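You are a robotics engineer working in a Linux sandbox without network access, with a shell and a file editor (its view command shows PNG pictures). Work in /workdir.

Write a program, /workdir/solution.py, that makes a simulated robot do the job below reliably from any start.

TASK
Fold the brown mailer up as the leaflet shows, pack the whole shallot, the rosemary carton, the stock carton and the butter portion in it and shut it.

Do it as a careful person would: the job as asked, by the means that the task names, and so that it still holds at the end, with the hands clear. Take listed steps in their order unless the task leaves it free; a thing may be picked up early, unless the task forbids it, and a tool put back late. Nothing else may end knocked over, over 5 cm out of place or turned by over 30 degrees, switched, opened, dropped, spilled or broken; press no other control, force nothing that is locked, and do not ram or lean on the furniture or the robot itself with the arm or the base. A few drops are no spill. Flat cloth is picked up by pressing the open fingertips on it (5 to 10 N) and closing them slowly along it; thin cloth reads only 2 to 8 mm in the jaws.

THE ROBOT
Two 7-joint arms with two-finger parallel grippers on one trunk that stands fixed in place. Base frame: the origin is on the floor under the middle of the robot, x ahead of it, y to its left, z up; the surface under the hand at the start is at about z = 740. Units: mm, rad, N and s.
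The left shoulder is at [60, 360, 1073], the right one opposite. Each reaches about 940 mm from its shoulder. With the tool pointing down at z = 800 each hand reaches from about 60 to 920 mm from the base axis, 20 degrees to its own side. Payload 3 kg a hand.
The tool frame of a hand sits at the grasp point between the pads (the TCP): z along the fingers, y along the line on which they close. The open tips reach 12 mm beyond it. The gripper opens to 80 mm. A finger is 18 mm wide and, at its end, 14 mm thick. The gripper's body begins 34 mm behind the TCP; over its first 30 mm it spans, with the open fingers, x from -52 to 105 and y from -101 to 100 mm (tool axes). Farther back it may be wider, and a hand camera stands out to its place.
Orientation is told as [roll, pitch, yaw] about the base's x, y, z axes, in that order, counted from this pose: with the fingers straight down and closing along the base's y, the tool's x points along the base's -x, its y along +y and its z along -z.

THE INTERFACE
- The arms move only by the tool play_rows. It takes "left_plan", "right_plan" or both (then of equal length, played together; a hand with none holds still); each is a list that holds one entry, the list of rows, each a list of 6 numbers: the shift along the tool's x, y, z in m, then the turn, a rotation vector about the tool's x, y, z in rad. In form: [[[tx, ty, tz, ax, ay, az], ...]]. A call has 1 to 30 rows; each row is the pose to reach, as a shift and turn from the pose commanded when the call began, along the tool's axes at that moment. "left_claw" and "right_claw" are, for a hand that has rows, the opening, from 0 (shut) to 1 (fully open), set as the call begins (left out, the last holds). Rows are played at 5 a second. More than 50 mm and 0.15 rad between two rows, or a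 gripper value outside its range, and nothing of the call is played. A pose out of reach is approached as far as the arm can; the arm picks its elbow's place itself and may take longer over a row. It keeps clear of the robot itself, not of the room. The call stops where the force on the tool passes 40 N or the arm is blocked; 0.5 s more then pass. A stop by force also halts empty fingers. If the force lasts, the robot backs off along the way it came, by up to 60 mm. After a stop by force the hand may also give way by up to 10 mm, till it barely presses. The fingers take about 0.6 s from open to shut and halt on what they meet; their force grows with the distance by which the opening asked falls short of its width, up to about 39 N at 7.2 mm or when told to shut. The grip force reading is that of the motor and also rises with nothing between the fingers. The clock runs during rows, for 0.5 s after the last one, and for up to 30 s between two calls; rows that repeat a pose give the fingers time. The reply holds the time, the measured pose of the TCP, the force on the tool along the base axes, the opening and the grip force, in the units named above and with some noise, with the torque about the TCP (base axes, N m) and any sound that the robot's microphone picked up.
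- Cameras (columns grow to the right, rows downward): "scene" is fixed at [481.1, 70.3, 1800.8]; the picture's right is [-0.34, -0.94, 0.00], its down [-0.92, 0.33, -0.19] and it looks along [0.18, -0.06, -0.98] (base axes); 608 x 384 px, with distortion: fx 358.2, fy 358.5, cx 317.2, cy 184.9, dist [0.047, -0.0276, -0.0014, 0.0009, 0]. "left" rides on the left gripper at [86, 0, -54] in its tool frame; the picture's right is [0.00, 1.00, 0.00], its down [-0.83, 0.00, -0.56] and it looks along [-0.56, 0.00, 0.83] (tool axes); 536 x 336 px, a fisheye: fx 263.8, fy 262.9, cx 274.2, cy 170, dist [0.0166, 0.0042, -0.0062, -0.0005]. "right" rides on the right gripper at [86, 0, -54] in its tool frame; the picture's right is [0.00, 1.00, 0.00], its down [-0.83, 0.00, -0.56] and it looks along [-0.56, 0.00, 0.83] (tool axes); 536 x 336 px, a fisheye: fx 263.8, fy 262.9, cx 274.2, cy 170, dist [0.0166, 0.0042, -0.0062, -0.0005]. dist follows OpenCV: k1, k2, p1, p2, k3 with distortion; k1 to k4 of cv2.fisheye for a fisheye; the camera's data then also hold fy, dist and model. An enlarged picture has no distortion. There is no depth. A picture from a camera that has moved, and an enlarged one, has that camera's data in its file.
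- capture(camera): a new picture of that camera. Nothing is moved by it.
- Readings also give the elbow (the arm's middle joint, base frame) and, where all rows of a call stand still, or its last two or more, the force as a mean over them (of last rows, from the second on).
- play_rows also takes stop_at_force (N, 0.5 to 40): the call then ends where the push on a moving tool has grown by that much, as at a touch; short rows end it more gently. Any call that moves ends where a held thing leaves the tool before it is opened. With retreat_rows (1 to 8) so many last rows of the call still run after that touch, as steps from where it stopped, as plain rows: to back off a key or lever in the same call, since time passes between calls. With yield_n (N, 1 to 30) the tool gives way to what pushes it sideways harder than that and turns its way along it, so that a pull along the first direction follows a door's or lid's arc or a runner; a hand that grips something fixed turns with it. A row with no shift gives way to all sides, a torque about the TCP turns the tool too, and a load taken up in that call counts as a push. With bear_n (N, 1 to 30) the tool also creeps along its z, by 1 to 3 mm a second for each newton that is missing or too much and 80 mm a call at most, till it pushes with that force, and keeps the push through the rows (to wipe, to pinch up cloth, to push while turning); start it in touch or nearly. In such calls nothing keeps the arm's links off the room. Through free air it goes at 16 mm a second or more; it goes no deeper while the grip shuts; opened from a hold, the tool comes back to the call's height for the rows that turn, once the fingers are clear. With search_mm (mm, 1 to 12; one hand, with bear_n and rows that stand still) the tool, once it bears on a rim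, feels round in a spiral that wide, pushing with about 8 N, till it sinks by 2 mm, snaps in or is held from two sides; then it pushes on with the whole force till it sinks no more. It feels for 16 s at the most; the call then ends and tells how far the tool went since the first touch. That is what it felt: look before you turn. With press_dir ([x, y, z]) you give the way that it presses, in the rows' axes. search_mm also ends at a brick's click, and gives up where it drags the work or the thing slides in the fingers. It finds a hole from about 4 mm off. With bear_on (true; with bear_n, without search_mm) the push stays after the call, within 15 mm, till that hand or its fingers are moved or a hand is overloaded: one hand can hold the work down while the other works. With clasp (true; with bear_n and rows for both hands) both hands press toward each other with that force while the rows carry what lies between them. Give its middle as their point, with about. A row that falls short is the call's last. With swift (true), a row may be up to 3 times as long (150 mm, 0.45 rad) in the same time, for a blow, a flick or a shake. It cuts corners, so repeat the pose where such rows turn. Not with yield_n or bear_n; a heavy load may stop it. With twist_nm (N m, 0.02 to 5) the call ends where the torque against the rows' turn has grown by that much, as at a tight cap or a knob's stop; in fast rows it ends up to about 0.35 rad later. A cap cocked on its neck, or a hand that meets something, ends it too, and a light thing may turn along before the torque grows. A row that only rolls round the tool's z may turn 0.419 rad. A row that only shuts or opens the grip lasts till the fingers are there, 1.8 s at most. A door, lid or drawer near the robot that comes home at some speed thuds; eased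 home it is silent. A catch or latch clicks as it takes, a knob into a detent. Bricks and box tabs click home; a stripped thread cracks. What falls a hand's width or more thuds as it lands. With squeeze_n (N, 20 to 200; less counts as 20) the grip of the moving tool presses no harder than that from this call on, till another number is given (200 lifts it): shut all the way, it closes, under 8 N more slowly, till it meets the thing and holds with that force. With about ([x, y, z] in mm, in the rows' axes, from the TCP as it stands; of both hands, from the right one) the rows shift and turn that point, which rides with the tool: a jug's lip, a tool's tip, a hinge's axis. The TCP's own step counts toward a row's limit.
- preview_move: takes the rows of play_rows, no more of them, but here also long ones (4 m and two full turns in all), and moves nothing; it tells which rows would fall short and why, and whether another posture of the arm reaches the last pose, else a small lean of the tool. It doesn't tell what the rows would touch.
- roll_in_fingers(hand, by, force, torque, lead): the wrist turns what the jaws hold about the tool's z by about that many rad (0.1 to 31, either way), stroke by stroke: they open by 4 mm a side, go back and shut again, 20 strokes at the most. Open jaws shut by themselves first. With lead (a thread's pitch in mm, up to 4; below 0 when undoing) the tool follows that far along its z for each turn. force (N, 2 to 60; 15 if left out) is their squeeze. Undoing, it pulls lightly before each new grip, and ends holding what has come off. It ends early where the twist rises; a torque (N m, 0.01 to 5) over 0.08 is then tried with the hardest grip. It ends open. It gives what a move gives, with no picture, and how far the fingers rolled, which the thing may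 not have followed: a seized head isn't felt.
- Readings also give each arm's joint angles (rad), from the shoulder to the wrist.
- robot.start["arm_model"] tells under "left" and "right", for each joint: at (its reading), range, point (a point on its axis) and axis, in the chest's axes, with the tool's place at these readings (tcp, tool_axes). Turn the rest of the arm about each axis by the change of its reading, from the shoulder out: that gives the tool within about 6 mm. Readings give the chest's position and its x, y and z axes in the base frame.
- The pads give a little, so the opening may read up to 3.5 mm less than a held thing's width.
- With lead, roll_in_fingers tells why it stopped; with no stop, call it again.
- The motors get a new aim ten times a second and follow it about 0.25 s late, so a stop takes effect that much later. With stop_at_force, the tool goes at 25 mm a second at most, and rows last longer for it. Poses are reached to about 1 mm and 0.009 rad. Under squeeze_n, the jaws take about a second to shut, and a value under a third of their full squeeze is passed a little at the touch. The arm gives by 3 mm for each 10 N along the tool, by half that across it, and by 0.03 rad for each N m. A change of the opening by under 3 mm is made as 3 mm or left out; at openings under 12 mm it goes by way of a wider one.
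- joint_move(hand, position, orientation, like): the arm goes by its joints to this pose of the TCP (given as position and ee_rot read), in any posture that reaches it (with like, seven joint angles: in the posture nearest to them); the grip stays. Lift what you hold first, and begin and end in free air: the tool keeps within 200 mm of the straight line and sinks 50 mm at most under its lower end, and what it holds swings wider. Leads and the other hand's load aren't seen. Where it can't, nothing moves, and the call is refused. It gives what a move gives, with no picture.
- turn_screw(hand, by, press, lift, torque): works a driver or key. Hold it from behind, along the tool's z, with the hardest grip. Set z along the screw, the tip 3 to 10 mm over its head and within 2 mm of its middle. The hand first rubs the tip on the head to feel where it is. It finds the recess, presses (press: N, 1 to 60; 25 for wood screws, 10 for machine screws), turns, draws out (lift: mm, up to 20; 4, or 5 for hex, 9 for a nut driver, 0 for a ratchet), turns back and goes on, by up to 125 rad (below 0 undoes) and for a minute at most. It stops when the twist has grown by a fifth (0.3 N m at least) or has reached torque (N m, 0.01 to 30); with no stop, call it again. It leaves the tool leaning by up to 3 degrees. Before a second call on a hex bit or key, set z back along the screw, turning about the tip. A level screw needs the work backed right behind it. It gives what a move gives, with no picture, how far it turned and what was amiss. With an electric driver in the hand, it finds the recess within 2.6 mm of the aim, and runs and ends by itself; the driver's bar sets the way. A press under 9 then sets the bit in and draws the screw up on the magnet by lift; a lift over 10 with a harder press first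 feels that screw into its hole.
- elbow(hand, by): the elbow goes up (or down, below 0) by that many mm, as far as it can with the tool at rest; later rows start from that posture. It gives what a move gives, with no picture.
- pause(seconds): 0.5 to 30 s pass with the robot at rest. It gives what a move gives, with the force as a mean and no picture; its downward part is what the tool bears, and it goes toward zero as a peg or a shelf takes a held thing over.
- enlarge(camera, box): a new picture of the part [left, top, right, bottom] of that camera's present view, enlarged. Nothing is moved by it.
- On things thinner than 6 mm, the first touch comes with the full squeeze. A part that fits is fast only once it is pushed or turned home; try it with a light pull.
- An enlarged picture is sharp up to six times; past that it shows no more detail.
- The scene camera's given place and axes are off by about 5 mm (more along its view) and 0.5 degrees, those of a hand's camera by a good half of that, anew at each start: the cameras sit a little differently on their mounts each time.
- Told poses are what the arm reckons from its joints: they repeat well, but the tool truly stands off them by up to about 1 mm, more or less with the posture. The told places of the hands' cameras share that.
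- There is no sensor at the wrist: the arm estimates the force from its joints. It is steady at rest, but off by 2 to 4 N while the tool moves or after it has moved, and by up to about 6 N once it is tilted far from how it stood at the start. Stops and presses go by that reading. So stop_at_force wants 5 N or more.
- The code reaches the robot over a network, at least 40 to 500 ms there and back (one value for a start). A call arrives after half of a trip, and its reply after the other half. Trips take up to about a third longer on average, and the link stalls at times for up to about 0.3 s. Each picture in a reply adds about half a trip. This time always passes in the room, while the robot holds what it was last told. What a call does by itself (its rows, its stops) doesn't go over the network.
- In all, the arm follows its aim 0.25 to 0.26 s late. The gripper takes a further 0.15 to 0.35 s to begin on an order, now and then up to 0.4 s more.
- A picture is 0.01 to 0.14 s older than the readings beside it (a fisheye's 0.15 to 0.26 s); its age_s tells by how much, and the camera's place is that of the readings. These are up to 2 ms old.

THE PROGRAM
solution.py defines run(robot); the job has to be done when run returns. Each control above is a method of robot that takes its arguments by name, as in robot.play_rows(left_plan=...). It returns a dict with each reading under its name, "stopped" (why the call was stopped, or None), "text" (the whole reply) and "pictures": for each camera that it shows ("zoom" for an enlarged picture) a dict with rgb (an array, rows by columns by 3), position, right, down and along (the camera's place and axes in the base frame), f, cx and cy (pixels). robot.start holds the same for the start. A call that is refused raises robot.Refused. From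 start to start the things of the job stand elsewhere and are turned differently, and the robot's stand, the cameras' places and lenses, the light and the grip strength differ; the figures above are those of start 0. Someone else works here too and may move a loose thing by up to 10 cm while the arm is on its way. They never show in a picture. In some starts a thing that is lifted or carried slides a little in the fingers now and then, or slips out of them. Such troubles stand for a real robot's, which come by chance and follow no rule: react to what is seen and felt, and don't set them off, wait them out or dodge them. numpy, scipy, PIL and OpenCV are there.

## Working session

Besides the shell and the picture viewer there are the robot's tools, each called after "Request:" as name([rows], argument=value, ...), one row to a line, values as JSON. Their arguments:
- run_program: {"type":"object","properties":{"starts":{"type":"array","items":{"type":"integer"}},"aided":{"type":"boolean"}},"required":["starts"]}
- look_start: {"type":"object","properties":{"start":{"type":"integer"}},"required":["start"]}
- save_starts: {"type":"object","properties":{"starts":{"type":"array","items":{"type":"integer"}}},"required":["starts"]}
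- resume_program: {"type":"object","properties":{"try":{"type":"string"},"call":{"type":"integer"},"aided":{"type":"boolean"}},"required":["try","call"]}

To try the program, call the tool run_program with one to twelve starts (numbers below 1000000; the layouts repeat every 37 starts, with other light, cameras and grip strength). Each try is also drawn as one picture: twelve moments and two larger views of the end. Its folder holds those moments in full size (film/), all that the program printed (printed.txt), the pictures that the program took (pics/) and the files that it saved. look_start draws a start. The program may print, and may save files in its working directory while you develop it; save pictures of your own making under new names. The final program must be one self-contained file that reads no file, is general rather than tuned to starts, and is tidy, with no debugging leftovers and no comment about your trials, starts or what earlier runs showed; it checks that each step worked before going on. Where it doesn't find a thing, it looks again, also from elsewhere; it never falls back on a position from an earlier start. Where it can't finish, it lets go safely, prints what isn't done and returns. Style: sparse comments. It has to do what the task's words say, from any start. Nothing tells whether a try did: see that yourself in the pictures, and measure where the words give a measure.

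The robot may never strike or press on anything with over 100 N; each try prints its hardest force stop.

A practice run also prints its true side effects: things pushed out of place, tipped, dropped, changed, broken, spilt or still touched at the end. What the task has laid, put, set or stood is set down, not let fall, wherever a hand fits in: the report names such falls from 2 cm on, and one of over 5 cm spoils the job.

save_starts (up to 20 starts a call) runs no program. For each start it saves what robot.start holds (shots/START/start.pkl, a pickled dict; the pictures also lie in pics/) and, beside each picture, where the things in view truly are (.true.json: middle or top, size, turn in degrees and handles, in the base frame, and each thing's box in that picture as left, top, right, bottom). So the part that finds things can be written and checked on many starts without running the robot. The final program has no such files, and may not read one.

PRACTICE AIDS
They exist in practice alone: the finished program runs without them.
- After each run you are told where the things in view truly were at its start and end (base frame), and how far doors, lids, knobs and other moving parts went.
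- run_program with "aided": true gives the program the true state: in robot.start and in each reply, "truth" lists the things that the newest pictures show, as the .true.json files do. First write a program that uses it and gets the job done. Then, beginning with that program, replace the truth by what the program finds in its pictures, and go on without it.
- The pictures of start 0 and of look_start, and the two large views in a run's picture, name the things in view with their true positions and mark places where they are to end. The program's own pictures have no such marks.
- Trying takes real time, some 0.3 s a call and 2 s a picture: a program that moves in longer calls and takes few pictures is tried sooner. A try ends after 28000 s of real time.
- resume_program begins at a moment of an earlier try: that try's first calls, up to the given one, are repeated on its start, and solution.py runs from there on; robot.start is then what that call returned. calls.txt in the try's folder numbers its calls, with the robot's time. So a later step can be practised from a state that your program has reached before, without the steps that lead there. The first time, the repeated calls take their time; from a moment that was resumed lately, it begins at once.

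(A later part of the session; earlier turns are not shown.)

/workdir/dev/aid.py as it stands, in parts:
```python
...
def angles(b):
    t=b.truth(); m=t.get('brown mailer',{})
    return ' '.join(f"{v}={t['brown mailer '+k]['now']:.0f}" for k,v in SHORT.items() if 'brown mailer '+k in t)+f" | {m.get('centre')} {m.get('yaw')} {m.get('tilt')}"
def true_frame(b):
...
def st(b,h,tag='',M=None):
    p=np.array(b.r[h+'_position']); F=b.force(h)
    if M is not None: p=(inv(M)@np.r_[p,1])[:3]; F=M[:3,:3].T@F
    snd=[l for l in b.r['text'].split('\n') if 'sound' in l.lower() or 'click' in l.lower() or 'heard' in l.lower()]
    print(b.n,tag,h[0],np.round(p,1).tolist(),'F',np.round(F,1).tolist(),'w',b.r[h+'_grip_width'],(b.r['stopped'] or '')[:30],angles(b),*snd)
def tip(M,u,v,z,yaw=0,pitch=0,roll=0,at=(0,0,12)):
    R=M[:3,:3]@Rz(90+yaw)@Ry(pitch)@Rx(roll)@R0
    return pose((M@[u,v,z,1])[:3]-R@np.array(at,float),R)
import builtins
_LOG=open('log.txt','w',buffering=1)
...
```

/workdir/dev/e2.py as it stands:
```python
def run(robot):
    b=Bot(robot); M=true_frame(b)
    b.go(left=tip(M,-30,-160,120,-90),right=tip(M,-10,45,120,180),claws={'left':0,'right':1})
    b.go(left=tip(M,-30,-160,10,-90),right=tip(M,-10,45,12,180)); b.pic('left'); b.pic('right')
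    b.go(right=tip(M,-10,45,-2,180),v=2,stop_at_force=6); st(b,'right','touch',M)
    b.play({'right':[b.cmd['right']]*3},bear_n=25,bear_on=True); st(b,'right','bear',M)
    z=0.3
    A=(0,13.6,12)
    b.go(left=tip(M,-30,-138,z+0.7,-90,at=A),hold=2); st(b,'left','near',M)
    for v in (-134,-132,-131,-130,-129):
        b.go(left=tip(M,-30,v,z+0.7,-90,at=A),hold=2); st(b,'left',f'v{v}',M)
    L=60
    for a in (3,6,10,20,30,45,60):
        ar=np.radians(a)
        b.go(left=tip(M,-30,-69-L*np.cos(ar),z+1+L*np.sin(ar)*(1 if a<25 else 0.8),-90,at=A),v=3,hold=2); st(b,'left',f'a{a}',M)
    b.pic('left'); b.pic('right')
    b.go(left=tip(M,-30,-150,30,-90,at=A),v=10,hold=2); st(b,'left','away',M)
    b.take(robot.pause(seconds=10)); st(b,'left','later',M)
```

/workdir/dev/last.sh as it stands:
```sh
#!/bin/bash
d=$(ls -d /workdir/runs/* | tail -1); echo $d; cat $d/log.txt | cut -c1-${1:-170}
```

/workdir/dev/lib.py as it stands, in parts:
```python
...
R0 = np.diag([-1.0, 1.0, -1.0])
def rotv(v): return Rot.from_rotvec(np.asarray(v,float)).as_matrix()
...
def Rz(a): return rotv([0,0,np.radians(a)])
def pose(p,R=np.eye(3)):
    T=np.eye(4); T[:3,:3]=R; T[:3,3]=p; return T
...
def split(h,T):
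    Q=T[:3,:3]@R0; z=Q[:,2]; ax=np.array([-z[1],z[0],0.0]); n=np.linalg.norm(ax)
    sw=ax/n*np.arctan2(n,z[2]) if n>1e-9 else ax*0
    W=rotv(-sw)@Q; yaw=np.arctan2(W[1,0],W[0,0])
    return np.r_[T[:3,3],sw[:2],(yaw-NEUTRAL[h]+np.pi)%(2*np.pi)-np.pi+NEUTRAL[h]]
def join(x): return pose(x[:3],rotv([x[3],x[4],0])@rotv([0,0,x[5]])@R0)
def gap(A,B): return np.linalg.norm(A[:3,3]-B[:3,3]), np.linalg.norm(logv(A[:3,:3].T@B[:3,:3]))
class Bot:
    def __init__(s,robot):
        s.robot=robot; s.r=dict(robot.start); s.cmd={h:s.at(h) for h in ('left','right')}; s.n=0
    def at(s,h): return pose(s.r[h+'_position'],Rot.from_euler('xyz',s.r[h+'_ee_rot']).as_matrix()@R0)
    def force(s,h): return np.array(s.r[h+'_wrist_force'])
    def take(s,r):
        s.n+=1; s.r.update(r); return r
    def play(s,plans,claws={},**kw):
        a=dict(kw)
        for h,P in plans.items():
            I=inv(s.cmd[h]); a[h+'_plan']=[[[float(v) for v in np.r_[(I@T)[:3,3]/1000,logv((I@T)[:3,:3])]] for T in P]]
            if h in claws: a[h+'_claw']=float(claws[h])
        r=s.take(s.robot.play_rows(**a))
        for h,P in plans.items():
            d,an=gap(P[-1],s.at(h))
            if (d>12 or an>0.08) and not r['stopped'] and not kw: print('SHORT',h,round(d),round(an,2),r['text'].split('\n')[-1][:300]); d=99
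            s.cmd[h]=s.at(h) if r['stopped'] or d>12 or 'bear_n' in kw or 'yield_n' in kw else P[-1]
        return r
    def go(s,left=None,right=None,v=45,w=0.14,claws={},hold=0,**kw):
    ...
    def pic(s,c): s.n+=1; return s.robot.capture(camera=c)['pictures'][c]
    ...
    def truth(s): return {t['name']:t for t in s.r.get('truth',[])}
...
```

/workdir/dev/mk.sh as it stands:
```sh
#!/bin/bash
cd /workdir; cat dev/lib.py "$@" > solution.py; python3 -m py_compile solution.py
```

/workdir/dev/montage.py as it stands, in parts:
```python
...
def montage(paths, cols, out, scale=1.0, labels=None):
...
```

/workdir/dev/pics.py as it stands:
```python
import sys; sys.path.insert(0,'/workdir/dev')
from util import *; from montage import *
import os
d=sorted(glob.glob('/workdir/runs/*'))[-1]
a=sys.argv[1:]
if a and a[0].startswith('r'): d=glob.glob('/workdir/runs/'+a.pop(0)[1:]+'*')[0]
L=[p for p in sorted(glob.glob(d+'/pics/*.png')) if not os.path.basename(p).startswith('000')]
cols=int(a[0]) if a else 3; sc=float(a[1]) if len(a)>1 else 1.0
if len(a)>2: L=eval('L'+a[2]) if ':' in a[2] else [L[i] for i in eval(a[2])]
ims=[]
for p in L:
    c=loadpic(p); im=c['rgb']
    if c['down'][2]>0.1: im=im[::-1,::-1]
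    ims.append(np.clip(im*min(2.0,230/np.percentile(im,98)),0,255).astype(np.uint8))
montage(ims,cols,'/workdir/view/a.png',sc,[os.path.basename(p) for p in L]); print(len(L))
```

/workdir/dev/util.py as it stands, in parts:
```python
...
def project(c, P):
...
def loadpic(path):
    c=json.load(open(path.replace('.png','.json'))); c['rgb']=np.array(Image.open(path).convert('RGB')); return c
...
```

```bash
cd /workdir; dev/last.sh; python3 dev/pics.py 4 0.8
```

```text
/workdir/runs/009_start35
SHORT left 69 0.31 chest axes: [[1.0, 0.0, 0.0001], [0.0, 1.0, 0.0], [-0.0001, 0.0, 1.0]]
SHORT right 55 0.55 chest axes: [[1.0, 0.0, 0.0001], [0.0, 1.0, 0.0], [-0.0001, 0.0, 1.0]]
5 touch r [-10.3, 45.4, 15.4] F [-0.4, -1.0, -0.4] w 79.9 stopped in row 7 (right hand): F=0 B=0 lid=-0 LFe=0 RFe=0 LBe=0 RBe=0 LO=0 RO=0 LT=-0 RT=-0 LW=0 | [523.0, -19.0
6 bear r [-10.6, 45.9, 15.1] F [6.0, -9.4, 24.5] w 79.9  F=-0 B=0 lid=-0 LFe=0 RFe=0 LBe=0 RBe=0 LO=0 RO=0 LT=-0 RT=-0 LW=0 | [523.0, -18.0, 741.0] -89.0 0
7 near l [-30.4, -151.5, 12.1] F [0.9, -0.1, -1.1] w 0.0  F=-0 B=0 lid=-0 LFe=0 RFe=0 LBe=0 RBe=0 LO=0 RO=0 LT=-0 RT=-0 LW=0 | [523.0, -18.0, 741.0] -89.0 0
8 v-134 l [-30.6, -147.8, 12.7] F [0.5, -0.5, 0.8] w 0.0  F=-0 B=0 lid=-0 LFe=0 RFe=0 LBe=0 RBe=0 LO=0 RO=0 LT=-0 RT=-0 LW=0 | [523.0, -18.0, 741.0] -89.0 0
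9 v-132 l [-30.5, -147.8, 12.7] F [0.4, -0.5, 0.8] w 0.0  F=-0 B=0 lid=-0 LFe=0 RFe=0 LBe=0 RBe=0 LO=0 RO=0 LT=-0 RT=-0 LW=0 | [523.0, -18.0, 741.0] -89.0 0
10 v-131 l [-30.5, -147.8, 12.7] F [0.4, -0.5, 0.9] w 0.0  F=-0 B=0 lid=-0 LFe=0 RFe=0 LBe=0 RBe=0 LO=0 RO=0 LT=-0 RT=-0 LW=0 | [523.0, -18.0, 741.0] -89.0 0
11 v-130 l [-30.5, -147.8, 12.7] F [0.4, -0.6, 0.7] w 0.0  F=-0 B=0 lid=-0 LFe=0 RFe=0 LBe=0 RBe=0 LO=0 RO=0 LT=-0 RT=-0 LW=0 | [523.0, -18.0, 741.0] -89.0 0
12 v-129 l [-30.5, -147.8, 12.7] F [0.4, -0.4, 0.9] w 0.0  F=-0 B=0 lid=-0 LFe=0 RFe=0 LBe=0 RBe=0 LO=0 RO=0 LT=-0 RT=-0 LW=0 | [523.0, -18.0, 741.0] -89.0 0
13 a3 l [-30.0, -147.1, 14.3] F [-2.2, -0.5, -1.6] w 0.0  F=-0 B=0 lid=-0 LFe=0 RFe=0 LBe=0 RBe=0 LO=0 RO=0 LT=-0 RT=-0 LW=0 | [523.0, -18.0, 741.0] -89.0 0
14 a6 l [-30.0, -147.0, 14.2] F [-2.3, -0.4, -1.6] w 0.0  F=-0 B=0 lid=-0 LFe=0 RFe=0 LBe=0 RBe=0 LO=0 RO=0 LT=-0 RT=-0 LW=0 | [523.0, -18.0, 741.0] -89.0 0
15 a10 l [-30.0, -147.1, 14.2] F [-2.2, -0.4, -1.6] w 0.0  F=-0 B=0 lid=-0 LFe=0 RFe=0 LBe=0 RBe=0 LO=0 RO=0 LT=-0 RT=-0 LW=0 | [523.0, -18.0, 741.0] -89.0 0
SHORT left 21 0.0 chest axes: [[1.0, 0.0, 0.0006], [0.0, 1.0, 0.0001], [-0.0006, -0.0001, 1.0]]
16 a20 l [-30.0, -147.0, 14.2] F [-2.3, -0.4, -1.6] w 0.0  F=-0 B=0 lid=-0 LFe=0 RFe=0 LBe=0 RBe=0 LO=0 RO=0 LT=-0 RT=-0 LW=0 | [523.0, -18.0, 741.0] -89.0 0
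SHORT left 26 0.0 chest axes: [[1.0, 0.0, 0.0006], [0.0, 1.0, 0.0001], [-0.0006, -0.0001, 1.0]]
17 a30 l [-30.0, -147.0, 14.2] F [-2.3, -0.4, -1.5] w 0.0  F=-0 B=0 lid=-0 LFe=0 RFe=0 LBe=0 RBe=0 LO=0 RO=0 LT=-0 RT=-0 LW=0 | [523.0, -18.0, 741.0] -89.0 0
SHORT left 40 0.0 chest axes: [[1.0, 0.0, 0.0006], [0.0, 1.0, 0.0001], [-0.0006, -0.0001, 1.0]]
18 a45 l [-30.0, -147.0, 14.2] F [-2.2, -0.4, -1.5] w 0.0  F=-0 B=0 lid=-0 LFe=0 RFe=0 LBe=0 RBe=0 LO=0 RO=0 LT=-0 RT=-0 LW=0 | [523.0, -18.0, 741.0] -89.0 0
SHORT left 53 0.0 chest axes: [[1.0, 0.0, 0.0006], [0.0, 1.0, 0.0001], [-0.0006, -0.0001, 1.0]]
19 a60 l [-30.0, -147.0, 14.2] F [-2.2, -0.4, -1.6] w 0.0  F=-0 B=0 lid=-0 LFe=0 RFe=0 LBe=0 RBe=0 LO=0 RO=0 LT=-0 RT=-0 LW=0 | [523.0, -18.0, 741.0] -89.0 0
SHORT left 19 0.0 chest axes: [[1.0, 0.0, 0.0006], [0.0, 1.0, 0.0001], [-0.0006, -0.0001, 1.0]]
22 away l [-30.3, -153.8, 25.4] F [0.5, -0.5, 1.9] w 0.0  F=-0 B=0 lid=-0 LFe=0 RFe=0 LBe=0 RBe=0 LO=0 RO=0 LT=-0 RT=-0 LW=0 | [524.0, -18.0, 741.0] -89.0 0
23 later l [-30.1, -154.0, 25.9] F [-0.0, -0.6, 2.0] w 0.0  F=-0 B=0 lid=-0 LFe=0 RFe=0 LBe=0 RBe=0 LO=0 RO=0 LT=-0 RT=-0 LW=0 | [524.0, -18.0, 741.0] -89.0 0
4
```

View /workdir/view/a.png

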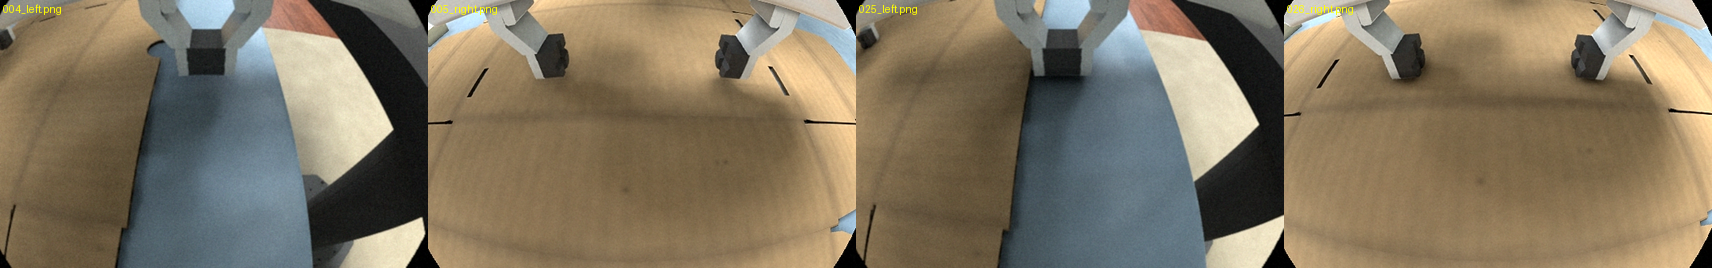

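```bash
cd /workdir; python3 - <<'E'
s=open('dev/lib.py').read()
s=s.replace('''r['text'].split('\\n')[-1][:300])''','''notes(r))''')
s=s.replace("class Bot:",'''def notes(r): return ' / '.join(l for l in r['text'].split('\\n') if not l.startswith(('left_','right_','time','chest')) and 'joints allow' not in l)
class Bot:''')
open('dev/lib.py','w').write(s)
s=open('dev/aid.py').read()
a=s.index('def tip('); e=s.index('import builtins')
s=s[:a]+'''def tip(M,u,v,z,yaw=0,lu=0,lv=0,at=(0,0,12)):
    R=M[:3,:3]@rotv(np.radians([-lv,lu,0]))@Rz(90+yaw)@R0
    return pose((M@[u,v,z,1])[:3]-R@np.array(at,float),R)
'''+s[e:]
s=s.replace('''    snd=[l for l in b.r['text'].split('\\n') if 'sound' in l.lower() or 'click' in l.lower() or 'heard' in l.lower()]\n''','''    snd=notes(b.r).replace("the force on the tool changed by as much as was asked; the commanded pose now lies on the row's line, as far along as the tool got",'touch')\n''')
s=s.replace("(b.r['stopped'] or '')[:30],angles(b),*snd)","angles(b),snd)")
s=s.replace('''if 'brown mailer '+k in t)+f" |''','''if 'brown mailer '+k in t and abs(t['brown mailer '+k]['now'])>0.5)+f" |''')
open('dev/aid.py','w').write(s)
s=open('dev/e2.py').read()
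s=s.replace(",180)",",0,0,25,(-6,0,12))").replace("-10,45","0,50").replace(" b.pic('left'); b.pic('right')\n    b.go(right"," b.pic('left')\n    b.go(right").replace("b.pic('left'); b.pic('right')","b.pic('left')")
open('dev/e2.py','w').write(s)
E
dev/mk.sh dev/aid.py dev/e2.py
```

```text
(no output)
```

Request:
run_program(starts=[35], aided=true)

```text
start 35: the program ran to its end; ended at 41 s after 21 calls; force stops 0; side effects: kit box is still touched; picture: runs/010_start35/film.png
truly, at the start (base frame, mm): brown mailer middle [523.0, -19.0, 741.0], turned -89.0 degrees; whole shallot middle [686.0, 180.0, 755.0], turned 126.0 degrees; brown mailer inside top [527.0, -19.0, 743.0], turned -89.0 degrees; rosemary carton middle [636.0, 339.0, 751.0], turned -113.0 degrees; stock carton middle [701.0, -329.0, 751.0], turned 156.0 degrees; butter portion middle [441.0, -314.0, 751.0], turned 73.0 degrees; brown mailer left back ear middle [619.0, 120.0, 741.0], turned to 0.0 degrees (shut 90.0, open 0.0); brown mailer left inner wall middle [518.0, 190.0, 741.0], turned to 0.0 degrees (shut 90.0, open 0.0); brown mailer left wall top middle [519.0, 156.0, 741.0], turned to 0.0 degrees (shut 90.0, open 0.0); brown mailer left outer wall middle [519.0, 121.0, 741.0], turned to 0.0 degrees (shut 90.0, open 0.0); brown mailer left lid wing middle [721.0, 107.0, 741.0], turned to 0.0 degrees (shut 90.0, open 0.0); brown mailer right inner wall middle [528.0, -228.0, 741.0], turned to 0.0 degrees (shut 90.0, open 0.0); brown mailer right wall top middle [527.0, -194.0, 741.0], turned to 0.0 degrees (shut 90.0, open 0.0); brown mailer right outer wall middle [526.0, -159.0, 741.0], turned to 0.0 degrees (shut 90.0, open 0.0); brown mailer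 back wall middle [623.0, -16.0, 741.0], turned to -0.0 degrees (shut 90.0, open 0.0); brown mailer right back ear middle [625.0, -152.0, 741.0], turned to 0.0 degrees (shut 90.0, open 0.0)
truly, at the end (base frame, mm): brown mailer middle [524.0, -18.0, 741.0], turned -89.0 degrees; whole shallot middle [686.0, 180.0, 755.0], turned 126.0 degrees; brown mailer inside top [528.0, -18.0, 743.0], turned -89.0 degrees; rosemary carton middle [636.0, 339.0, 751.0], turned -113.0 degrees; stock carton middle [701.0, -329.0, 751.0], turned 156.0 degrees; brown mailer back wall middle [625.0, -16.0, 741.0], turned to 0.0 degrees (shut 90.0, open 0.0); brown mailer front wall middle [426.0, -21.0, 753.0], turned to 21.8 degrees (shut 90.0, open 0.0); brown mailer left front ear middle [424.0, 116.0, 753.0], turned to -0.0 degrees (shut 90.0, open 0.0); brown mailer right back ear middle [626.0, -152.0, 742.0], turned to 0.1 degrees (shut 90.0, open 0.0); brown mailer left back ear middle [620.0, 120.0, 742.0], turned to 0.0 degrees (shut 90.0, open 0.0); brown mailer right outer wall middle [527.0, -158.0, 742.0], turned to 0.4 degrees (shut 90.0, open 0.0); brown mailer left outer wall middle [521.0, 122.0, 742.0], turned to 0.3 degrees (shut 90.0, open 0.0); brown mailer lid middle [723.0, -14.0, 742.0], turned to -0.0 degrees (shut 90.0, open 0.0); brown mailer right front ear middle [430.0, -157.0, 753.0], turned to -0.0 degrees (shut 90.0, open 0.0); brown mailer right wall top middle [528.0, -193.0, 742.0], turned to -0.0 degrees (shut 90.0, open 0.0); brown mailer left wall top middle [520.0, 156.0, 742.0], turned to -0.0 degrees (shut 90.0, open 0.0)
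truly, parts that move: brown mailer left back ear turns from 90 (shut) to 0 (open) degrees: 0 at the start, 0 to 0 on the way, 0 at the end; brown mailer left inner wall turns from 90 (shut) to 0 (open) degrees: 0 at the start, 0 to 0 on the way, 0 at the end; brown mailer left wall top turns from 90 (shut) to 0 (open) degrees: 0 at the start, 0 to 0 on the way, -0 at the end; brown mailer left outer wall turns from 90 (shut) to 0 (open) degrees: 0 at the start, 0 to 0.3 on the way, 0.3 at the end; brown mailer left lid wing turns from 90 (shut) to 0 (open) degrees: 0 at the start, 0 to 0 on the way, 0 at the end; brown mailer right inner wall turns from 90 (shut) to 0 (open) degrees: 0 at the start, 0 to 0 on the way, 0 at the end; brown mailer right wall top turns from 90 (shut) to 0 (open) degrees: 0 at the start, 0 to 0 on the way, -0 at the end; brown mailer right outer wall turns from 90 (shut) to 0 (open) degrees: 0 at the start, 0 to 0.4 on the way, 0.4 at the end
```

```bash
cd /workdir; dev/last.sh 300
```

```text
/workdir/runs/010_start35
4 touch r [0.2, 49.2, 17.9] F [-1.2, -1.8, 2.6] w 79.9  | [523.0, -19.0, 741.0] -89.0 0 stopped in row 6 (right hand): touch
5 bear r [0.2, 49.1, 17.4] F [1.6, 1.1, 24.9] w 79.9  | [523.0, -19.0, 741.0] -89.0 0 
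6 near l [-30.3, -152.7, 13.0] F [-0.6, -0.1, -1.4] w 0.0  | [523.0, -19.0, 741.0] -89.0 0 
7 v-134 l [-30.4, -148.6, 13.3] F [-0.4, 0.2, -0.4] w 0.0  | [523.0, -19.0, 741.0] -89.0 0 
8 v-132 l [-30.4, -146.7, 12.9] F [-0.1, 0.1, -0.8] w 0.0  | [523.0, -19.0, 741.0] -89.0 0 
9 v-131 l [-30.4, -145.6, 13.1] F [0.3, -0.0, -0.5] w 0.0  | [523.0, -19.0, 741.0] -89.0 0 
10 v-130 l [-30.5, -144.9, 13.2] F [0.8, -2.3, -0.2] w 0.0  | [523.0, -19.0, 741.0] -89.0 0 
11 v-129 l [-30.5, -144.7, 13.2] F [1.1, -5.0, 0.4] w 0.0  | [523.0, -19.0, 741.0] -89.0 0 
12 a3 l [-30.4, -144.4, 16.2] F [1.0, -4.5, -1.9] w 0.0 F=3 | [523.0, -19.0, 741.0] -89.0 0 
13 a6 l [-30.6, -144.5, 18.9] F [2.1, -5.3, -3.3] w 0.0 F=5 | [523.0, -19.0, 741.0] -89.0 0 
14 a10 l [-30.5, -144.0, 23.0] F [-1.3, -5.7, -4.1] w 0.0 F=8 | [523.0, -19.0, 742.0] -89.0 0 
15 a20 l [-30.8, -142.5, 32.6] F [-0.6, -8.7, -2.7] w 0.0 F=11 B=2 | [523.0, -18.0, 744.0] -89.0 2 
16 a30 l [-31.1, -140.2, 35.4] F [-1.9, -13.6, -1.3] w 0.0 F=15 B=2 | [523.0, -18.0, 743.0] -89.0 2 
17 a45 l [-30.9, -131.8, 47.5] F [-2.6, -15.1, 3.9] w 0.0 F=34 | [524.0, -18.0, 741.0] -89.0 0 
18 a60 l [-30.8, -119.5, 59.3] F [-6.4, -21.5, 17.8] w 0.0 F=49 | [524.0, -18.0, 741.0] -89.0 0 
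20 away l [-30.1, -164.5, 42.0] F [0.4, -2.2, -2.1] w 0.0 F=22 | [524.0, -18.0, 741.0] -89.0 0 
21 later l [-30.1, -164.5, 42.0] F [0.6, -2.0, -1.9] w 0.0 F=22 | [524.0, -18.0, 741.0] -89.0 0 
```

```bash
cd /workdir; cat >> dev/aid.py <<'E'
def c_(a): return np.cos(np.radians(a))
def s_(a): return np.sin(np.radians(a))
def press(b,h,T,n=20):
    up=pose([0,0,10])@T; b.go(**{h:up})
    b.go(**{h:pose([0,0,-5])@T},v=2,stop_at_force=6)
    return b.play({h:[b.cmd[h]]*3},bear_n=n,bear_on=True,press_dir=[float(x) for x in b.cmd[h][:3,:3].T@[0,0,-1]])
E
cat > dev/e2.py <<'E'
def run(robot):
    b=Bot(robot); M=true_frame(b)
    A=(0,13.5,12); U=-85
    b.go(left=tip(M,U,-160,120,-90,-10),right=tip(M,70,-15,120,180),claws={'left':0,'right':1})
    press(b,'right',tip(M,70,-15,3.2,180),25); st(b,'right','bear',M)
    T=lambda v,z: tip(M,U,v,z,-90,-10,at=A)
    b.go(left=T(-138,2),hold=2)
    b.go(left=T(-128.5,2),v=3,hold=2); st(b,'left','edge',M)
    L=60.5
    for a0 in (0,10,20,30):
        b.go(left=[T(-69-L*c_(a),2+63*s_(a)) for a in range(a0+2,a0+11,2)],hold=2); st(b,'left',f'a{a0+10}',M)
    b.go(left=T(-145,35),v=10,hold=2); st(b,'left','away',M)
    def W(a,e=10):
        if a<90: return T(-69-63*c_(a)-1.6*s_(a),max(2,1.6+63*s_(a)-1.6*c_(a)-e))
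        return T(-69-(63-e)*c_(a)-1.6*s_(a),1.6+(63-e)*s_(a)-1.6*c_(a))
    now=lambda: b.truth()['brown mailer front wall']['now']
    for tg,wait in ((60,0),(90,0),(90,25),(110,0),(125,0),(140,0)):
        a0=now(); p=W(a0)
        b.go(left=[pose(M[:3,:3]@[0,-8,0])@p,p],v=15)
        al=np.linspace(a0,tg,13)
        for k in range(3):
            b.go(left=[W(a) for a in al[1+4*k:5+4*k]],hold=3); st(b,'left',f'to{tg}',M)
        if wait: b.take(robot.pause(seconds=wait)); st(b,'left','held',M)
        b.go(left=[W(a) for a in np.linspace(tg,tg-45,10)]+[pose(M[:3,:3]@[0,-10,0])@W(tg-45)],hold=3); st(b,'left','free',M)
    b.take(robot.pause(seconds=30)); st(b,'left','later',M)
    b.pic('left')
E
dev/mk.sh dev/aid.py dev/e2.py
```

```text
(no output)
```

Request:
run_program(starts=[35], aided=true)

```text
start 35: the program ran to its end; ended at 148 s after 44 calls; force stops 0; side effects: kit box is still touched; kit box right side is still touched; picture: runs/011_start35/film.png
truly, at the start (base frame, mm): brown mailer middle [523.0, -19.0, 741.0], turned -89.0 degrees; whole shallot middle [686.0, 180.0, 755.0], turned 126.0 degrees; brown mailer inside top [527.0, -19.0, 743.0], turned -89.0 degrees; rosemary carton middle [636.0, 339.0, 751.0], turned -113.0 degrees; stock carton middle [701.0, -329.0, 751.0], turned 156.0 degrees; butter portion middle [441.0, -314.0, 751.0], turned 73.0 degrees; brown mailer left back ear middle [619.0, 120.0, 741.0], turned to 0.0 degrees (shut 90.0, open 0.0); brown mailer left inner wall middle [518.0, 190.0, 741.0], turned to 0.0 degrees (shut 90.0, open 0.0); brown mailer left wall top middle [519.0, 156.0, 741.0], turned to 0.0 degrees (shut 90.0, open 0.0); brown mailer left outer wall middle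 [519.0, 121.0, 741.0], turned to 0.0 degrees (shut 90.0, open 0.0); brown mailer left lid wing middle [721.0, 107.0, 741.0], turned to 0.0 degrees (shut 90.0, open 0.0); brown mailer right inner wall middle [528.0, -228.0, 741.0], turned to 0.0 degrees (shut 90.0, open 0.0); brown mailer right wall top middle [527.0, -194.0, 741.0], turned to 0.0 degrees (shut 90.0, open 0.0); brown mailer right outer wall middle [526.0, -159.0, 741.0], turned to 0.0 degrees (shut 90.0, open 0.0); brown mailer back wall middle [623.0, -16.0, 741.0], turned to -0.0 degrees (shut 90.0, open 0.0); brown mailer right back ear middle [625.0, -152.0, 741.0], turned to 0.0 degrees (shut 90.0, open 0.0)
truly, at the end (base frame, mm): brown mailer middle [525.0, -18.0, 741.0], turned -89.0 degrees; whole shallot middle [686.0, 180.0, 755.0], turned 126.0 degrees; brown mailer inside top [529.0, -18.0, 743.0], turned -89.0 degrees; rosemary carton middle [636.0, 339.0, 751.0], turned -113.0 degrees; stock carton middle [701.0, -329.0, 751.0], turned 156.0 degrees; butter portion middle [441.0, -314.0, 751.0], turned 73.0 degrees; brown mailer right outer wall middle [529.0, -158.0, 741.0], turned to 0.0 degrees (shut 90.0, open 0.0); brown mailer left front ear middle [423.0, 116.0, 742.0], turned to -0.0 degrees (shut 90.0, open 0.0); brown mailer right wall top middle [529.0, -193.0, 741.0], turned to 0.0 degrees (shut 90.0, open 0.0); brown mailer front wall middle [425.0, -20.0, 742.0], turned to 0.4 degrees (shut 90.0, open 0.0); brown mailer right front ear middle [429.0, -156.0, 742.0], turned to -0.0 degrees (shut 90.0, open 0.0); brown mailer left outer wall middle [522.0, 122.0, 741.0], turned to 0.0 degrees (shut 90.0, open 0.0); brown mailer right back ear middle [628.0, -152.0,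 742.0], turned to 0.0 degrees (shut 90.0, open 0.0); brown mailer back wall middle [626.0, -16.0, 741.0], turned to 0.0 degrees (shut 90.0, open 0.0); brown mailer right inner wall middle [530.0, -227.0, 742.0], turned to -0.0 degrees (shut 90.0, open 0.0); brown mailer left wall top middle [521.0, 157.0, 742.0], turned to -0.0 degrees (shut 90.0, open 0.0)
truly, parts that move: brown mailer left back ear turns from 90 (shut) to 0 (open) degrees: 0 at the start, 0 to 0 on the way, 0 at the end; brown mailer left inner wall turns from 90 (shut) to 0 (open) degrees: 0 at the start, 0 to 0 on the way, -0 at the end; brown mailer left wall top turns from 90 (shut) to 0 (open) degrees: 0 at the start, 0 to 0 on the way, -0 at the end; brown mailer left outer wall turns from 90 (shut) to 0 (open) degrees: 0 at the start, 0 to 0 on the way, 0 at the end; brown mailer left lid wing turns from 90 (shut) to 0 (open) degrees: 0 at the start, 0 to 0 on the way, 0 at the end; brown mailer right inner wall turns from 90 (shut) to 0 (open) degrees: 0 at the start, 0 to 0 on the way, -0 at the end; brown mailer right wall top turns from 90 (shut) to 0 (open) degrees: 0 at the start, 0 to 0 on the way, 0 at the end; brown mailer right outer wall turns from 90 (shut) to 0 (open) degrees: 0 at the start, 0 to 0 on the way, 0 at the end
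```

```bash
cd /workdir; dev/last.sh 300
```

```text
/workdir/runs/011_start35
4 bear r [69.4, -15.3, 15.1] F [3.3, -8.5, 24.2] w 79.9  | [523.0, -19.0, 741.0] -89.0 0 
6 edge l [-87.2, -143.6, 13.8] F [-1.3, -3.7, 1.6] w 0.0  | [524.0, -19.0, 741.0] -89.0 0 
7 a10 l [-87.2, -142.6, 25.6] F [1.8, 0.3, -3.5] w 0.0  | [524.0, -19.0, 741.0] -89.0 0 
8 a20 l [-87.2, -139.7, 35.1] F [-0.5, -0.1, -0.9] w 0.0  | [524.0, -19.0, 741.0] -89.0 0 
9 a30 l [-86.5, -135.5, 45.3] F [-1.7, -0.3, -1.9] w 0.0  | [524.0, -18.0, 741.0] -89.0 0 
10 a40 l [-87.0, -129.4, 54.7] F [-0.2, -0.3, -0.5] w 0.0  | [524.0, -18.0, 741.0] -89.0 0 
11 away l [-87.3, -159.4, 47.0] F [1.6, 0.9, -0.9] w 0.0  | [524.0, -18.0, 741.0] -89.0 0 
13 to60 l [-87.1, -142.4, 24.3] F [0.4, -1.3, 0.3] w 0.0  | [524.0, -18.0, 741.0] -89.0 0 
14 to60 l [-87.2, -131.9, 43.2] F [-1.1, -0.5, -1.5] w 0.0  | [524.0, -18.0, 741.0] -89.0 0 
15 to60 l [-87.2, -115.2, 57.8] F [-0.0, -0.3, -0.3] w 0.0  | [524.0, -18.0, 741.0] -89.0 0 
16 free l [-87.2, -153.5, 18.5] F [2.0, 1.3, -1.9] w 0.0  | [524.0, -18.0, 741.0] -89.0 0 
18 to90 l [-87.1, -137.9, 34.2] F [0.6, -0.1, -1.8] w 0.0  | [524.0, -18.0, 741.0] -89.0 0 
19 to90 l [-86.7, -115.7, 57.8] F [0.3, 0.4, -1.2] w 0.0  | [525.0, -18.0, 741.0] -89.0 0 
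20 to90 l [-87.0, -84.3, 66.9] F [2.6, 0.8, -0.8] w 0.0  | [525.0, -18.0, 741.0] -89.0 0 
21 free l [-87.4, -138.4, 46.9] F [1.3, -0.7, -1.8] w 0.0  | [525.0, -18.0, 741.0] -89.0 0 
23 to90 l [-86.9, -137.5, 34.2] F [-0.1, 1.1, -0.9] w 0.0  | [525.0, -18.0, 741.0] -89.0 0 
24 to90 l [-86.9, -115.6, 57.9] F [0.1, -0.8, -1.3] w 0.0  | [525.0, -18.0, 741.0] -89.0 0 
25 to90 l [-87.1, -84.3, 67.4] F [0.9, -1.4, -0.6] w 0.0  | [525.0, -18.0, 741.0] -89.0 0 
26 held l [-87.1, -84.3, 67.4] F [1.0, -1.5, -0.6] w 0.0  | [525.0, -18.0, 741.0] -89.0 0 
27 free l [-87.4, -138.1, 47.2] F [1.3, -0.5, -0.3] w 0.0  | [525.0, -18.0, 741.0] -89.0 0 
29 to110 l [-86.9, -134.3, 40.8] F [1.5, -0.8, -0.9] w 0.0  | [525.0, -18.0, 741.0] -89.0 0 
30 to110 l [-87.1, -102.5, 64.1] F [0.7, -1.5, -1.3] w 0.0  | [525.0, -18.0, 741.0] -89.0 0 
31 to110 l [-86.8, -66.5, 64.6] F [1.8, -0.3, -0.2] w 0.0  | [525.0, -18.0, 741.0] -89.0 0 
32 free l [-87.0, -120.4, 60.0] F [1.2, 0.3, -0.9] w 0.0  | [525.0, -18.0, 741.0] -89.0 0 
34 to125 l [-87.1, -130.7, 44.5] F [1.1, -0.8, 0.9] w 0.0  | [525.0, -18.0, 741.0] -89.0 0 
35 to125 l [-86.9, -91.5, 66.4] F [-1.2, 0.3, -2.9] w 0.0  | [525.0, -18.0, 741.0] -89.0 0 
36 to125 l [-87.0, -53.2, 58.4] F [2.8, 0.5, -1.6] w 0.0  | [525.0, -18.0, 741.0] -89.0 0 
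37 free l [-86.4, -104.9, 65.7] F [1.8, -0.2, -0.2] w 0.0  | [525.0, -18.0, 741.0] -89.0 0 
39 to140 l [-86.5, -126.8, 48.5] F [0.8, -1.4, -0.9] w 0.0  | [525.0, -18.0, 741.0] -89.0 0 
40 to140 l [-87.1, -81.0, 66.5] F [0.4, -1.0, 0.6] w 0.0  | [525.0, -18.0, 741.0] -89.0 0 
41 to140 l [-86.7, -42.9, 49.0] F [1.7, 0.1, -1.2] w 0.0  | [525.0, -18.0, 741.0] -89.0 0 
42 free l [-86.6, -89.4, 66.7] F [2.2, -0.4, -0.2] w 0.0  | [525.0, -18.0, 741.0] -89.0 0 
43 later l [-86.6, -89.4, 66.7] F [2.1, -0.4, -0.4] w 0.0  | [525.0, -18.0, 741.0] -89.0 0 
```

```bash
cd /workdir; python3 - <<'E'
s=open('dev/aid.py').read()
s=s.replace('''def tip(M,u,v,z,yaw=0,lu=0,lv=0,at=(0,0,12)):
    R=M[:3,:3]@rotv(np.radians([-lv,lu,0]))@Rz(90+yaw)@R0''','''def tip(M,u,v,z,cam=0,lu=0,lv=0,at=(0,0,12)):
    R=M[:3,:3]@rotv(np.radians([-lv,lu,0]))@Rz(180+cam)@R0''')
open('dev/aid.py','w').write(s)
s=open('dev/e2.py').read()
a=s.index("    A=(0,13.5"); e=s.index("    b.go(left=T(-145,35)")
s=s[:a]+'''    A=(0,-13.5,12); U=-30
    b.go(left=tip(M,U,-160,120,0),right=tip(M,U,10,120,90,0,20),claws={'left':0,'right':1})
    press(b,'right',tip(M,U,10,3.2,90,0,20,(6,0,12)),20); st(b,'right','bear',M)
    T=lambda v,z: tip(M,U,v,z,0,at=A)
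    b.go(left=T(-137,3),hold=1); b.go(left=T(-137,0),hold=2); st(b,'left','down',M)
    b.go(left=T(-130,0),v=3,hold=2); st(b,'left','edge',M)
    for a0 in (0,10,20,30):
        b.go(left=[T(-69-(61-min(a,10)*0.25)*c_(a),63*s_(a)) for a in range(a0+2,a0+11,2)],hold=2); st(b,'left',f'a{a0+10}',M)
'''+s[e:]
open('dev/e2.py','w').write(s)
E
dev/mk.sh dev/aid.py dev/e2.py
```

```text
(no output)
```

Request:
run_program(starts=[5], aided=true)

```text
start 5: the program ran to its end; ended at 133 s after 45 calls; force stops 1, the hardest at 40 N; side effects: kit box is still touched; picture: runs/012_start5/film.png
truly, at the start (base frame, mm): brown mailer middle [613.0, 9.0, 742.0], turned -172.0 degrees; whole shallot middle [640.0, 304.0, 755.0], turned -166.0 degrees; brown mailer inside top [614.0, 5.0, 743.0], turned -172.0 degrees; rosemary carton middle [480.0, 249.0, 751.0], turned -50.0 degrees; stock carton middle [588.0, -419.0, 751.0], turned 68.0 degrees; butter portion middle [448.0, -336.0, 751.0], turned 58.0 degrees; brown mailer right lid wing middle [523.0, -208.0, 742.0], turned to 0.0 degrees (shut 90.0, open 0.0); brown mailer front wall middle [599.0, 108.0, 742.0], turned to -0.0 degrees (shut 90.0, open 0.0); brown mailer lid middle [642.0, -189.0, 742.0], turned to -0.0 degrees (shut 90.0, open 0.0); brown mailer tuck flap middle [655.0, -283.0, 742.0], turned to 0.0 degrees (shut 90.0, open 0.0); brown mailer left front ear middle [734.0, 126.0, 742.0], turned to -0.0 degrees (shut 90.0, open 0.0); brown mailer right back ear middle [493.0, -109.0, 742.0], turned to -0.0 degrees (shut 90.0, open 0.0); brown mailer right front ear middle [465.0, 88.0, 742.0], turned to -0.0 degrees (shut 90.0, open 0.0); brown mailer back wall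 middle [628.0, -91.0, 742.0], turned to 0.0 degrees (shut 90.0, open 0.0); brown mailer left outer wall middle [752.0, 29.0, 742.0], turned to 0.0 degrees (shut 90.0, open 0.0); brown mailer right outer wall middle [475.0, -11.0, 742.0], turned to 0.0 degrees (shut 90.0, open 0.0)
truly, at the end (base frame, mm): brown mailer middle [626.0, -27.0, 741.0], turned -173.0 degrees; whole shallot middle [640.0, 304.0, 755.0], turned -166.0 degrees; brown mailer inside top [626.0, -31.0, 743.0], turned -173.0 degrees; rosemary carton middle [480.0, 249.0, 751.0], turned -50.0 degrees; stock carton middle [588.0, -419.0, 751.0], turned 68.0 degrees; brown mailer front wall middle [614.0, 67.0, 760.0], turned to 36.3 degrees (shut 90.0, open 0.0); brown mailer left outer wall middle [764.0, -9.0, 742.0], turned to 0.0 degrees (shut 90.0, open 0.0); brown mailer back wall middle [639.0, -127.0, 741.0], turned to -0.0 degrees (shut 90.0, open 0.0); brown mailer left front ear middle [749.0, 83.0, 759.0], turned to -0.0 degrees (shut 90.0, open 0.0); brown mailer left wall top middle [799.0, -4.0, 742.0], turned to -0.0 degrees (shut 90.0, open 0.0); brown mailer left back ear middle [773.0, -108.0, 742.0], turned to 0.1 degrees (shut 90.0, open 0.0); brown mailer right front ear middle [479.0, 48.0, 759.0], turned to -0.0 degrees (shut 90.0, open 0.0); brown mailer right outer wall middle [487.0, -45.0, 742.0], turned to 0.0 degrees (shut 90.0, open 0.0); brown mailer left inner wall middle [833.0, 0.0, 742.0], turned to -0.0 degrees (shut 90.0, open 0.0); brown mailer right back ear middle [504.0, -143.0, 742.0], turned to 0.2 degrees (shut 90.0, open 0.0); brown mailer right wall top middle [452.0, -49.0, 742.0], turned to -0.0 degrees (shut 90.0, open 0.0)
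truly, parts that move: brown mailer right lid wing turns from 90 (shut) to 0 (open) degrees: 0 at the start, 0 to 0 on the way, 0 at the end; brown mailer front wall turns from 90 (shut) to 0 (open) degrees: -0 at the start, -0 to 65.4 on the way, 36.3 at the end; brown mailer lid turns from 90 (shut) to 0 (open) degrees: -0 at the start, -0 to -0 on the way, -0 at the end; brown mailer tuck flap turns from 90 (shut) to 0 (open) degrees: 0 at the start, 0 to 0 on the way, 0 at the end; brown mailer left front ear turns from 90 (shut) to 0 (open) degrees: -0 at the start, -0 to -0 on the way, -0 at the end; brown mailer right back ear turns from 90 (shut) to 0 (open) degrees: -0 at the start, -0 to 0.2 on the way, 0.2 at the end; brown mailer right front ear turns from 90 (shut) to 0 (open) degrees: -0 at the start, -0 to -0 on the way, -0 at the end; brown mailer back wall turns from 90 (shut) to 0 (open) degrees: 0 at the start, 0 to 0.9 on the way, -0 at the end
```

```bash
cd /workdir; dev/last.sh 220
```

```text
/workdir/runs/012_start5
4 bear r [-30.2, 8.5, 17.9] F [6.8, 1.6, 20.6] w 80.0  | [613.0, 9.0, 741.0] -172.0 0 
6 down l [-30.1, -151.3, 12.2] F [0.3, 0.5, -0.2] w 0.0  | [613.0, 9.0, 741.0] -172.0 0 
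7 edge l [-29.2, -145.6, 12.3] F [1.4, -1.8, 0.5] w 0.0  | [614.0, 9.0, 741.0] -172.0 0 
8 a10 l [-29.4, -144.7, 21.2] F [0.6, -5.3, -3.2] w 0.0 F=8 | [614.0, 9.0, 741.0] -172.0 0 
9 a20 l [-29.7, -142.0, 32.0] F [-1.1, -6.1, -3.3] w 0.0 F=18 | [614.0, 9.0, 741.0] -172.0 0 
10 a30 l [-30.0, -137.7, 42.2] F [-1.6, -6.7, -2.7] w 0.0 F=28 | [614.0, 9.0, 741.0] -172.0 0 
11 a40 l [-29.8, -131.8, 51.9] F [-0.4, -6.8, -0.3] w 0.0 F=39 | [614.0, 9.0, 741.0] -172.0 0 
12 away l [-29.7, -159.2, 46.8] F [0.2, 2.0, -0.6] w 0.0 F=15 | [614.0, 9.0, 741.0] -172.0 0 
14 to60 l [-29.5, -139.8, 33.4] F [0.3, -0.5, -3.1] w 0.0 F=25 | [614.0, 9.0, 741.0] -172.0 0 
15 to60 l [-29.8, -131.2, 46.6] F [0.9, -4.2, -4.0] w 0.0 F=39 | [614.0, 9.0, 741.0] -172.0 0 
16 to60 l [-29.9, -118.8, 58.3] F [1.5, -5.7, 2.0] w 0.0 F=55 | [614.0, 9.0, 741.0] -172.0 0 
17 free l [-30.0, -154.7, 18.8] F [0.6, 1.2, -0.1] w 0.0 F=19 | [614.0, 9.0, 741.0] -172.0 0 
19 to90 l [-29.6, -132.1, 45.7] F [1.0, -3.0, 0.6] w 0.0 F=38 | [614.0, 9.0, 741.0] -172.0 0 
20 to90 l [-30.1, -114.3, 60.8] F [-0.2, -9.3, 0.5] w 0.0 F=59 | [615.0, 8.0, 741.0] -172.0 0 
SHORT left 16 0.01 
21 to90 l [-33.0, -99.9, 64.4] F [-0.7, -26.5, -0.1] w 0.0 F=65 | [619.0, 0.0, 741.0] -172.0 0 
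SHORT left 42 0.01 left hand out of reach, approached as far as the arm can: row 1 (row 1: the arm would meet the other arm; short by 16.0 mm and 0.017 rad)
22 free l [-33.0, -99.9, 64.4] F [-0.7, -26.4, -0.1] w 0.0 F=65 | [619.0, 0.0, 741.0] -172.0 0 left hand out of reach, approached as far as the arm can: row 1 (row 1: the arm would meet the other arm; short by 16.0 mm an
24 to90 l [-29.6, -101.2, 65.5] F [0.5, -26.3, 4.2] w 0.0 F=64 | [618.0, 1.0, 741.0] -172.0 0 
25 to90 l [-29.7, -101.0, 65.6] F [-1.4, -26.1, 3.1] w 0.0 F=65 | [618.0, 1.0, 741.0] -172.0 0 left hand out of reach, approached as far as the arm can: row 2 (row 2: the arm would meet the other arm; short by 4.0 mm and
SHORT left 17 0.0 left hand out of reach, approached as far as the arm can: row 2 (row 2: the arm would meet the other arm; short by 5.0 mm and 0.0 rad)
26 to90 l [-29.7, -100.9, 65.6] F [-1.4, -25.8, 2.8] w 0.0 F=65 | [618.0, 1.0, 741.0] -172.0 0 left hand out of reach, approached as far as the arm can: row 2 (row 2: the arm would meet the other arm; short by 5.0 mm and
27 held l [-29.6, -100.6, 65.1] F [-2.0, -24.0, 1.6] w 0.0 F=65 | [619.0, 1.0, 741.0] -172.0 0 
SHORT left 42 0.01 left hand out of reach, approached as far as the arm can: row 1 (row 1: the arm would meet the other arm; short by 17.0 mm and 0.0 rad)
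28 free l [-29.6, -100.5, 65.1] F [-2.1, -23.9, 1.4] w 0.0 F=65 | [619.0, 1.0, 741.0] -172.0 0 left hand out of reach, approached as far as the arm can: row 1 (row 1: the arm would meet the other arm; short by 17.0 mm an
30 to110 l [-29.4, -101.5, 64.9] F [2.6, -26.1, 5.7] w 0.0 F=64 | [619.0, 1.0, 741.0] -172.0 0 left hand out of reach, approached as far as the arm can: row 4 (row 4: the arm would meet the other arm; short by 7.0 mm and
SHORT left 22 0.01 left hand out of reach, approached as far as the arm can: row 1 (row 1: the arm would meet the other arm; short by 4.0 mm and 0.0 rad)
31 to110 l [-29.4, -101.5, 64.9] F [2.5, -25.9, 5.6] w 0.0 F=64 | [619.0, 1.0, 741.0] -172.0 0 left hand out of reach, approached as far as the arm can: row 1 (row 1: the arm would meet the other arm; short by 4.0 mm and
SHORT left 36 0.01 left hand out of reach, approached as far as the arm can: row 1 (row 1: the arm would meet the other arm; short by 26.0 mm and 0.0 rad)
32 to110 l [-29.4, -101.4, 64.8] F [2.2, -25.8, 5.5] w 0.0 F=64 | [619.0, 1.0, 741.0] -172.0 0 left hand out of reach, approached as far as the arm can: row 1 (row 1: the arm would meet the other arm; short by 26.0 mm an
SHORT left 20 0.01 left hand out of reach, approached as far as the arm can: row 1 (row 1: the arm would meet the other arm; short by 36.0 mm and 0.017 rad)
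33 free l [-29.5, -101.4, 64.8] F [2.2, -25.6, 5.4] w 0.0 F=64 | [619.0, 1.0, 741.0] -172.0 0 left hand out of reach, approached as far as the arm can: row 1 (row 1: the arm would meet the other arm; short by 36.0 mm and
35 to125 l [-30.7, -103.0, 62.1] F [-1.1, -1.4, 0.1] w 0.0 F=56 | [622.0, -6.0, 742.0] -171.0 0 left hand out of reach, approached as far as the arm can: row 3 (row 3: the arm would meet the other arm; short by 6.0 mm an
SHORT left 12 0.02 stops so far: 1, the hardest at 40 N
36 to125 l [-33.1, -82.3, 63.7] F [-1.5, -27.6, -0.2] w 0.0 F=52 B=1 | [627.0, -29.0, 743.0] -172.0 1 stops so far: 1, the hardest at 40 N
SHORT left 29 0.02 left hand out of reach, approached as far as the arm can: row 1 (row 1: the arm would meet the other arm; short by 16.0 mm and 0.017 rad) / stops so far: 1, the hardest at 40 N
37 to125 l [-33.2, -81.7, 63.6] F [-1.8, -27.3, -0.9] w 0.0 F=52 B=1 | [627.0, -30.0, 743.0] -172.0 1 left hand out of reach, approached as far as the arm can: row 1 (row 1: the arm would meet the other arm; short by 16.
SHORT left 24 0.02 left hand out of reach, approached as far as the arm can: row 1 (row 1: the arm would meet the other arm; short by 29.0 mm and 0.017 rad) / stops so far: 1, the hardest at 40 N
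38 free l [-33.2, -81.7, 63.6] F [-1.8, -27.4, -0.5] w 0.0 F=52 B=1 | [627.0, -30.0, 742.0] -172.0 1 left hand out of reach, approached as far as the arm can: row 1 (row 1: the arm would meet the other arm; short by 29.0
SHORT left 13 0.03 stops so far: 1, the hardest at 40 N
40 to140 l [-30.7, -96.1, 64.5] F [-1.3, -5.5, -0.6] w 0.0 F=36 | [625.0, -25.0, 741.0] -173.0 0 stops so far: 1, the hardest at 40 N
SHORT left 15 0.03 left hand out of reach, approached as far as the arm can: row 4 (row 4: the arm would meet the other arm; short by 3.0 mm and 0.0 rad) / stops so far: 1, the hardest at 40 N
41 to140 l [-34.0, -80.3, 63.1] F [-1.6, -25.3, 2.3] w 0.0 F=36 | [626.0, -27.0, 741.0] -173.0 0 left hand out of reach, approached as far as the arm can: row 4 (row 4: the arm would meet the other arm; short by 3.0 mm a
SHORT left 40 0.04 left hand out of reach, approached as far as the arm can: row 1 (row 1: the arm would meet the other arm; short by 22.0 mm and 0.035 rad) / stops so far: 1, the hardest at 40 N
42 to140 l [-33.7, -80.3, 63.0] F [-2.0, -24.7, 1.3] w 0.0 F=36 | [626.0, -27.0, 741.0] -173.0 0 left hand out of reach, approached as far as the arm can: row 1 (row 1: the arm would meet the other arm; short by 22.0 mm 
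43 free l [-33.7, -80.3, 63.0] F [-2.4, -24.8, 1.2] w 0.0 F=36 | [626.0, -27.0, 741.0] -173.0 0 left hand out of reach, approached as far as the arm can: row 1 (row 1: the arm would meet the other arm; short by 40.0 mm a
44 later l [-33.6, -80.1, 63.3] F [-1.5, -25.7, 2.4] w 0.0 F=36 | [626.0, -27.0, 741.0] -173.0 0 stops so far: 1, the hardest at 40 N
```

```bash
cd /workdir; pip list 2>/dev/null | head -30 | tr '\n' ';' | tr -s ' '; python3 - <<'E'
import sys; sys.path.insert(0,'dev')
from util import *; from montage import *
ims=[]
for n,lab in (('013','y'),('015','x')):
    c=loadpic(f'runs/006_start35/pics/{n}_zoom.png')
    res=0.5
    A,Z=np.meshgrid(np.arange(-130,130,res),np.arange(-200,25,res))
    P=np.stack([520+A,-60+0*A,1020-Z],-1); uv=project(c,P).astype(np.float32)
    im=np.clip(cv2.remap(c['rgb'],uv[...,0],uv[...,1],cv2.INTER_CUBIC)*1.3,0,255).astype(np.uint8)
    for a in range(-120,130,20): cv2.line(im,(int((a+130)/res),0),(int((a+130)/res),450),(255,255,0) if a%100 else (255,0,0),1)
    for z in range(-200,25,20): cv2.line(im,(0,int((z+200)/res)),(520,int((z+200)/res)),(255,255,0) if z%100 else (255,0,0),1)
    ims.append(im)
montage(ims,2,'view/a.png',1.2)
E
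```

```text
(no output)
```

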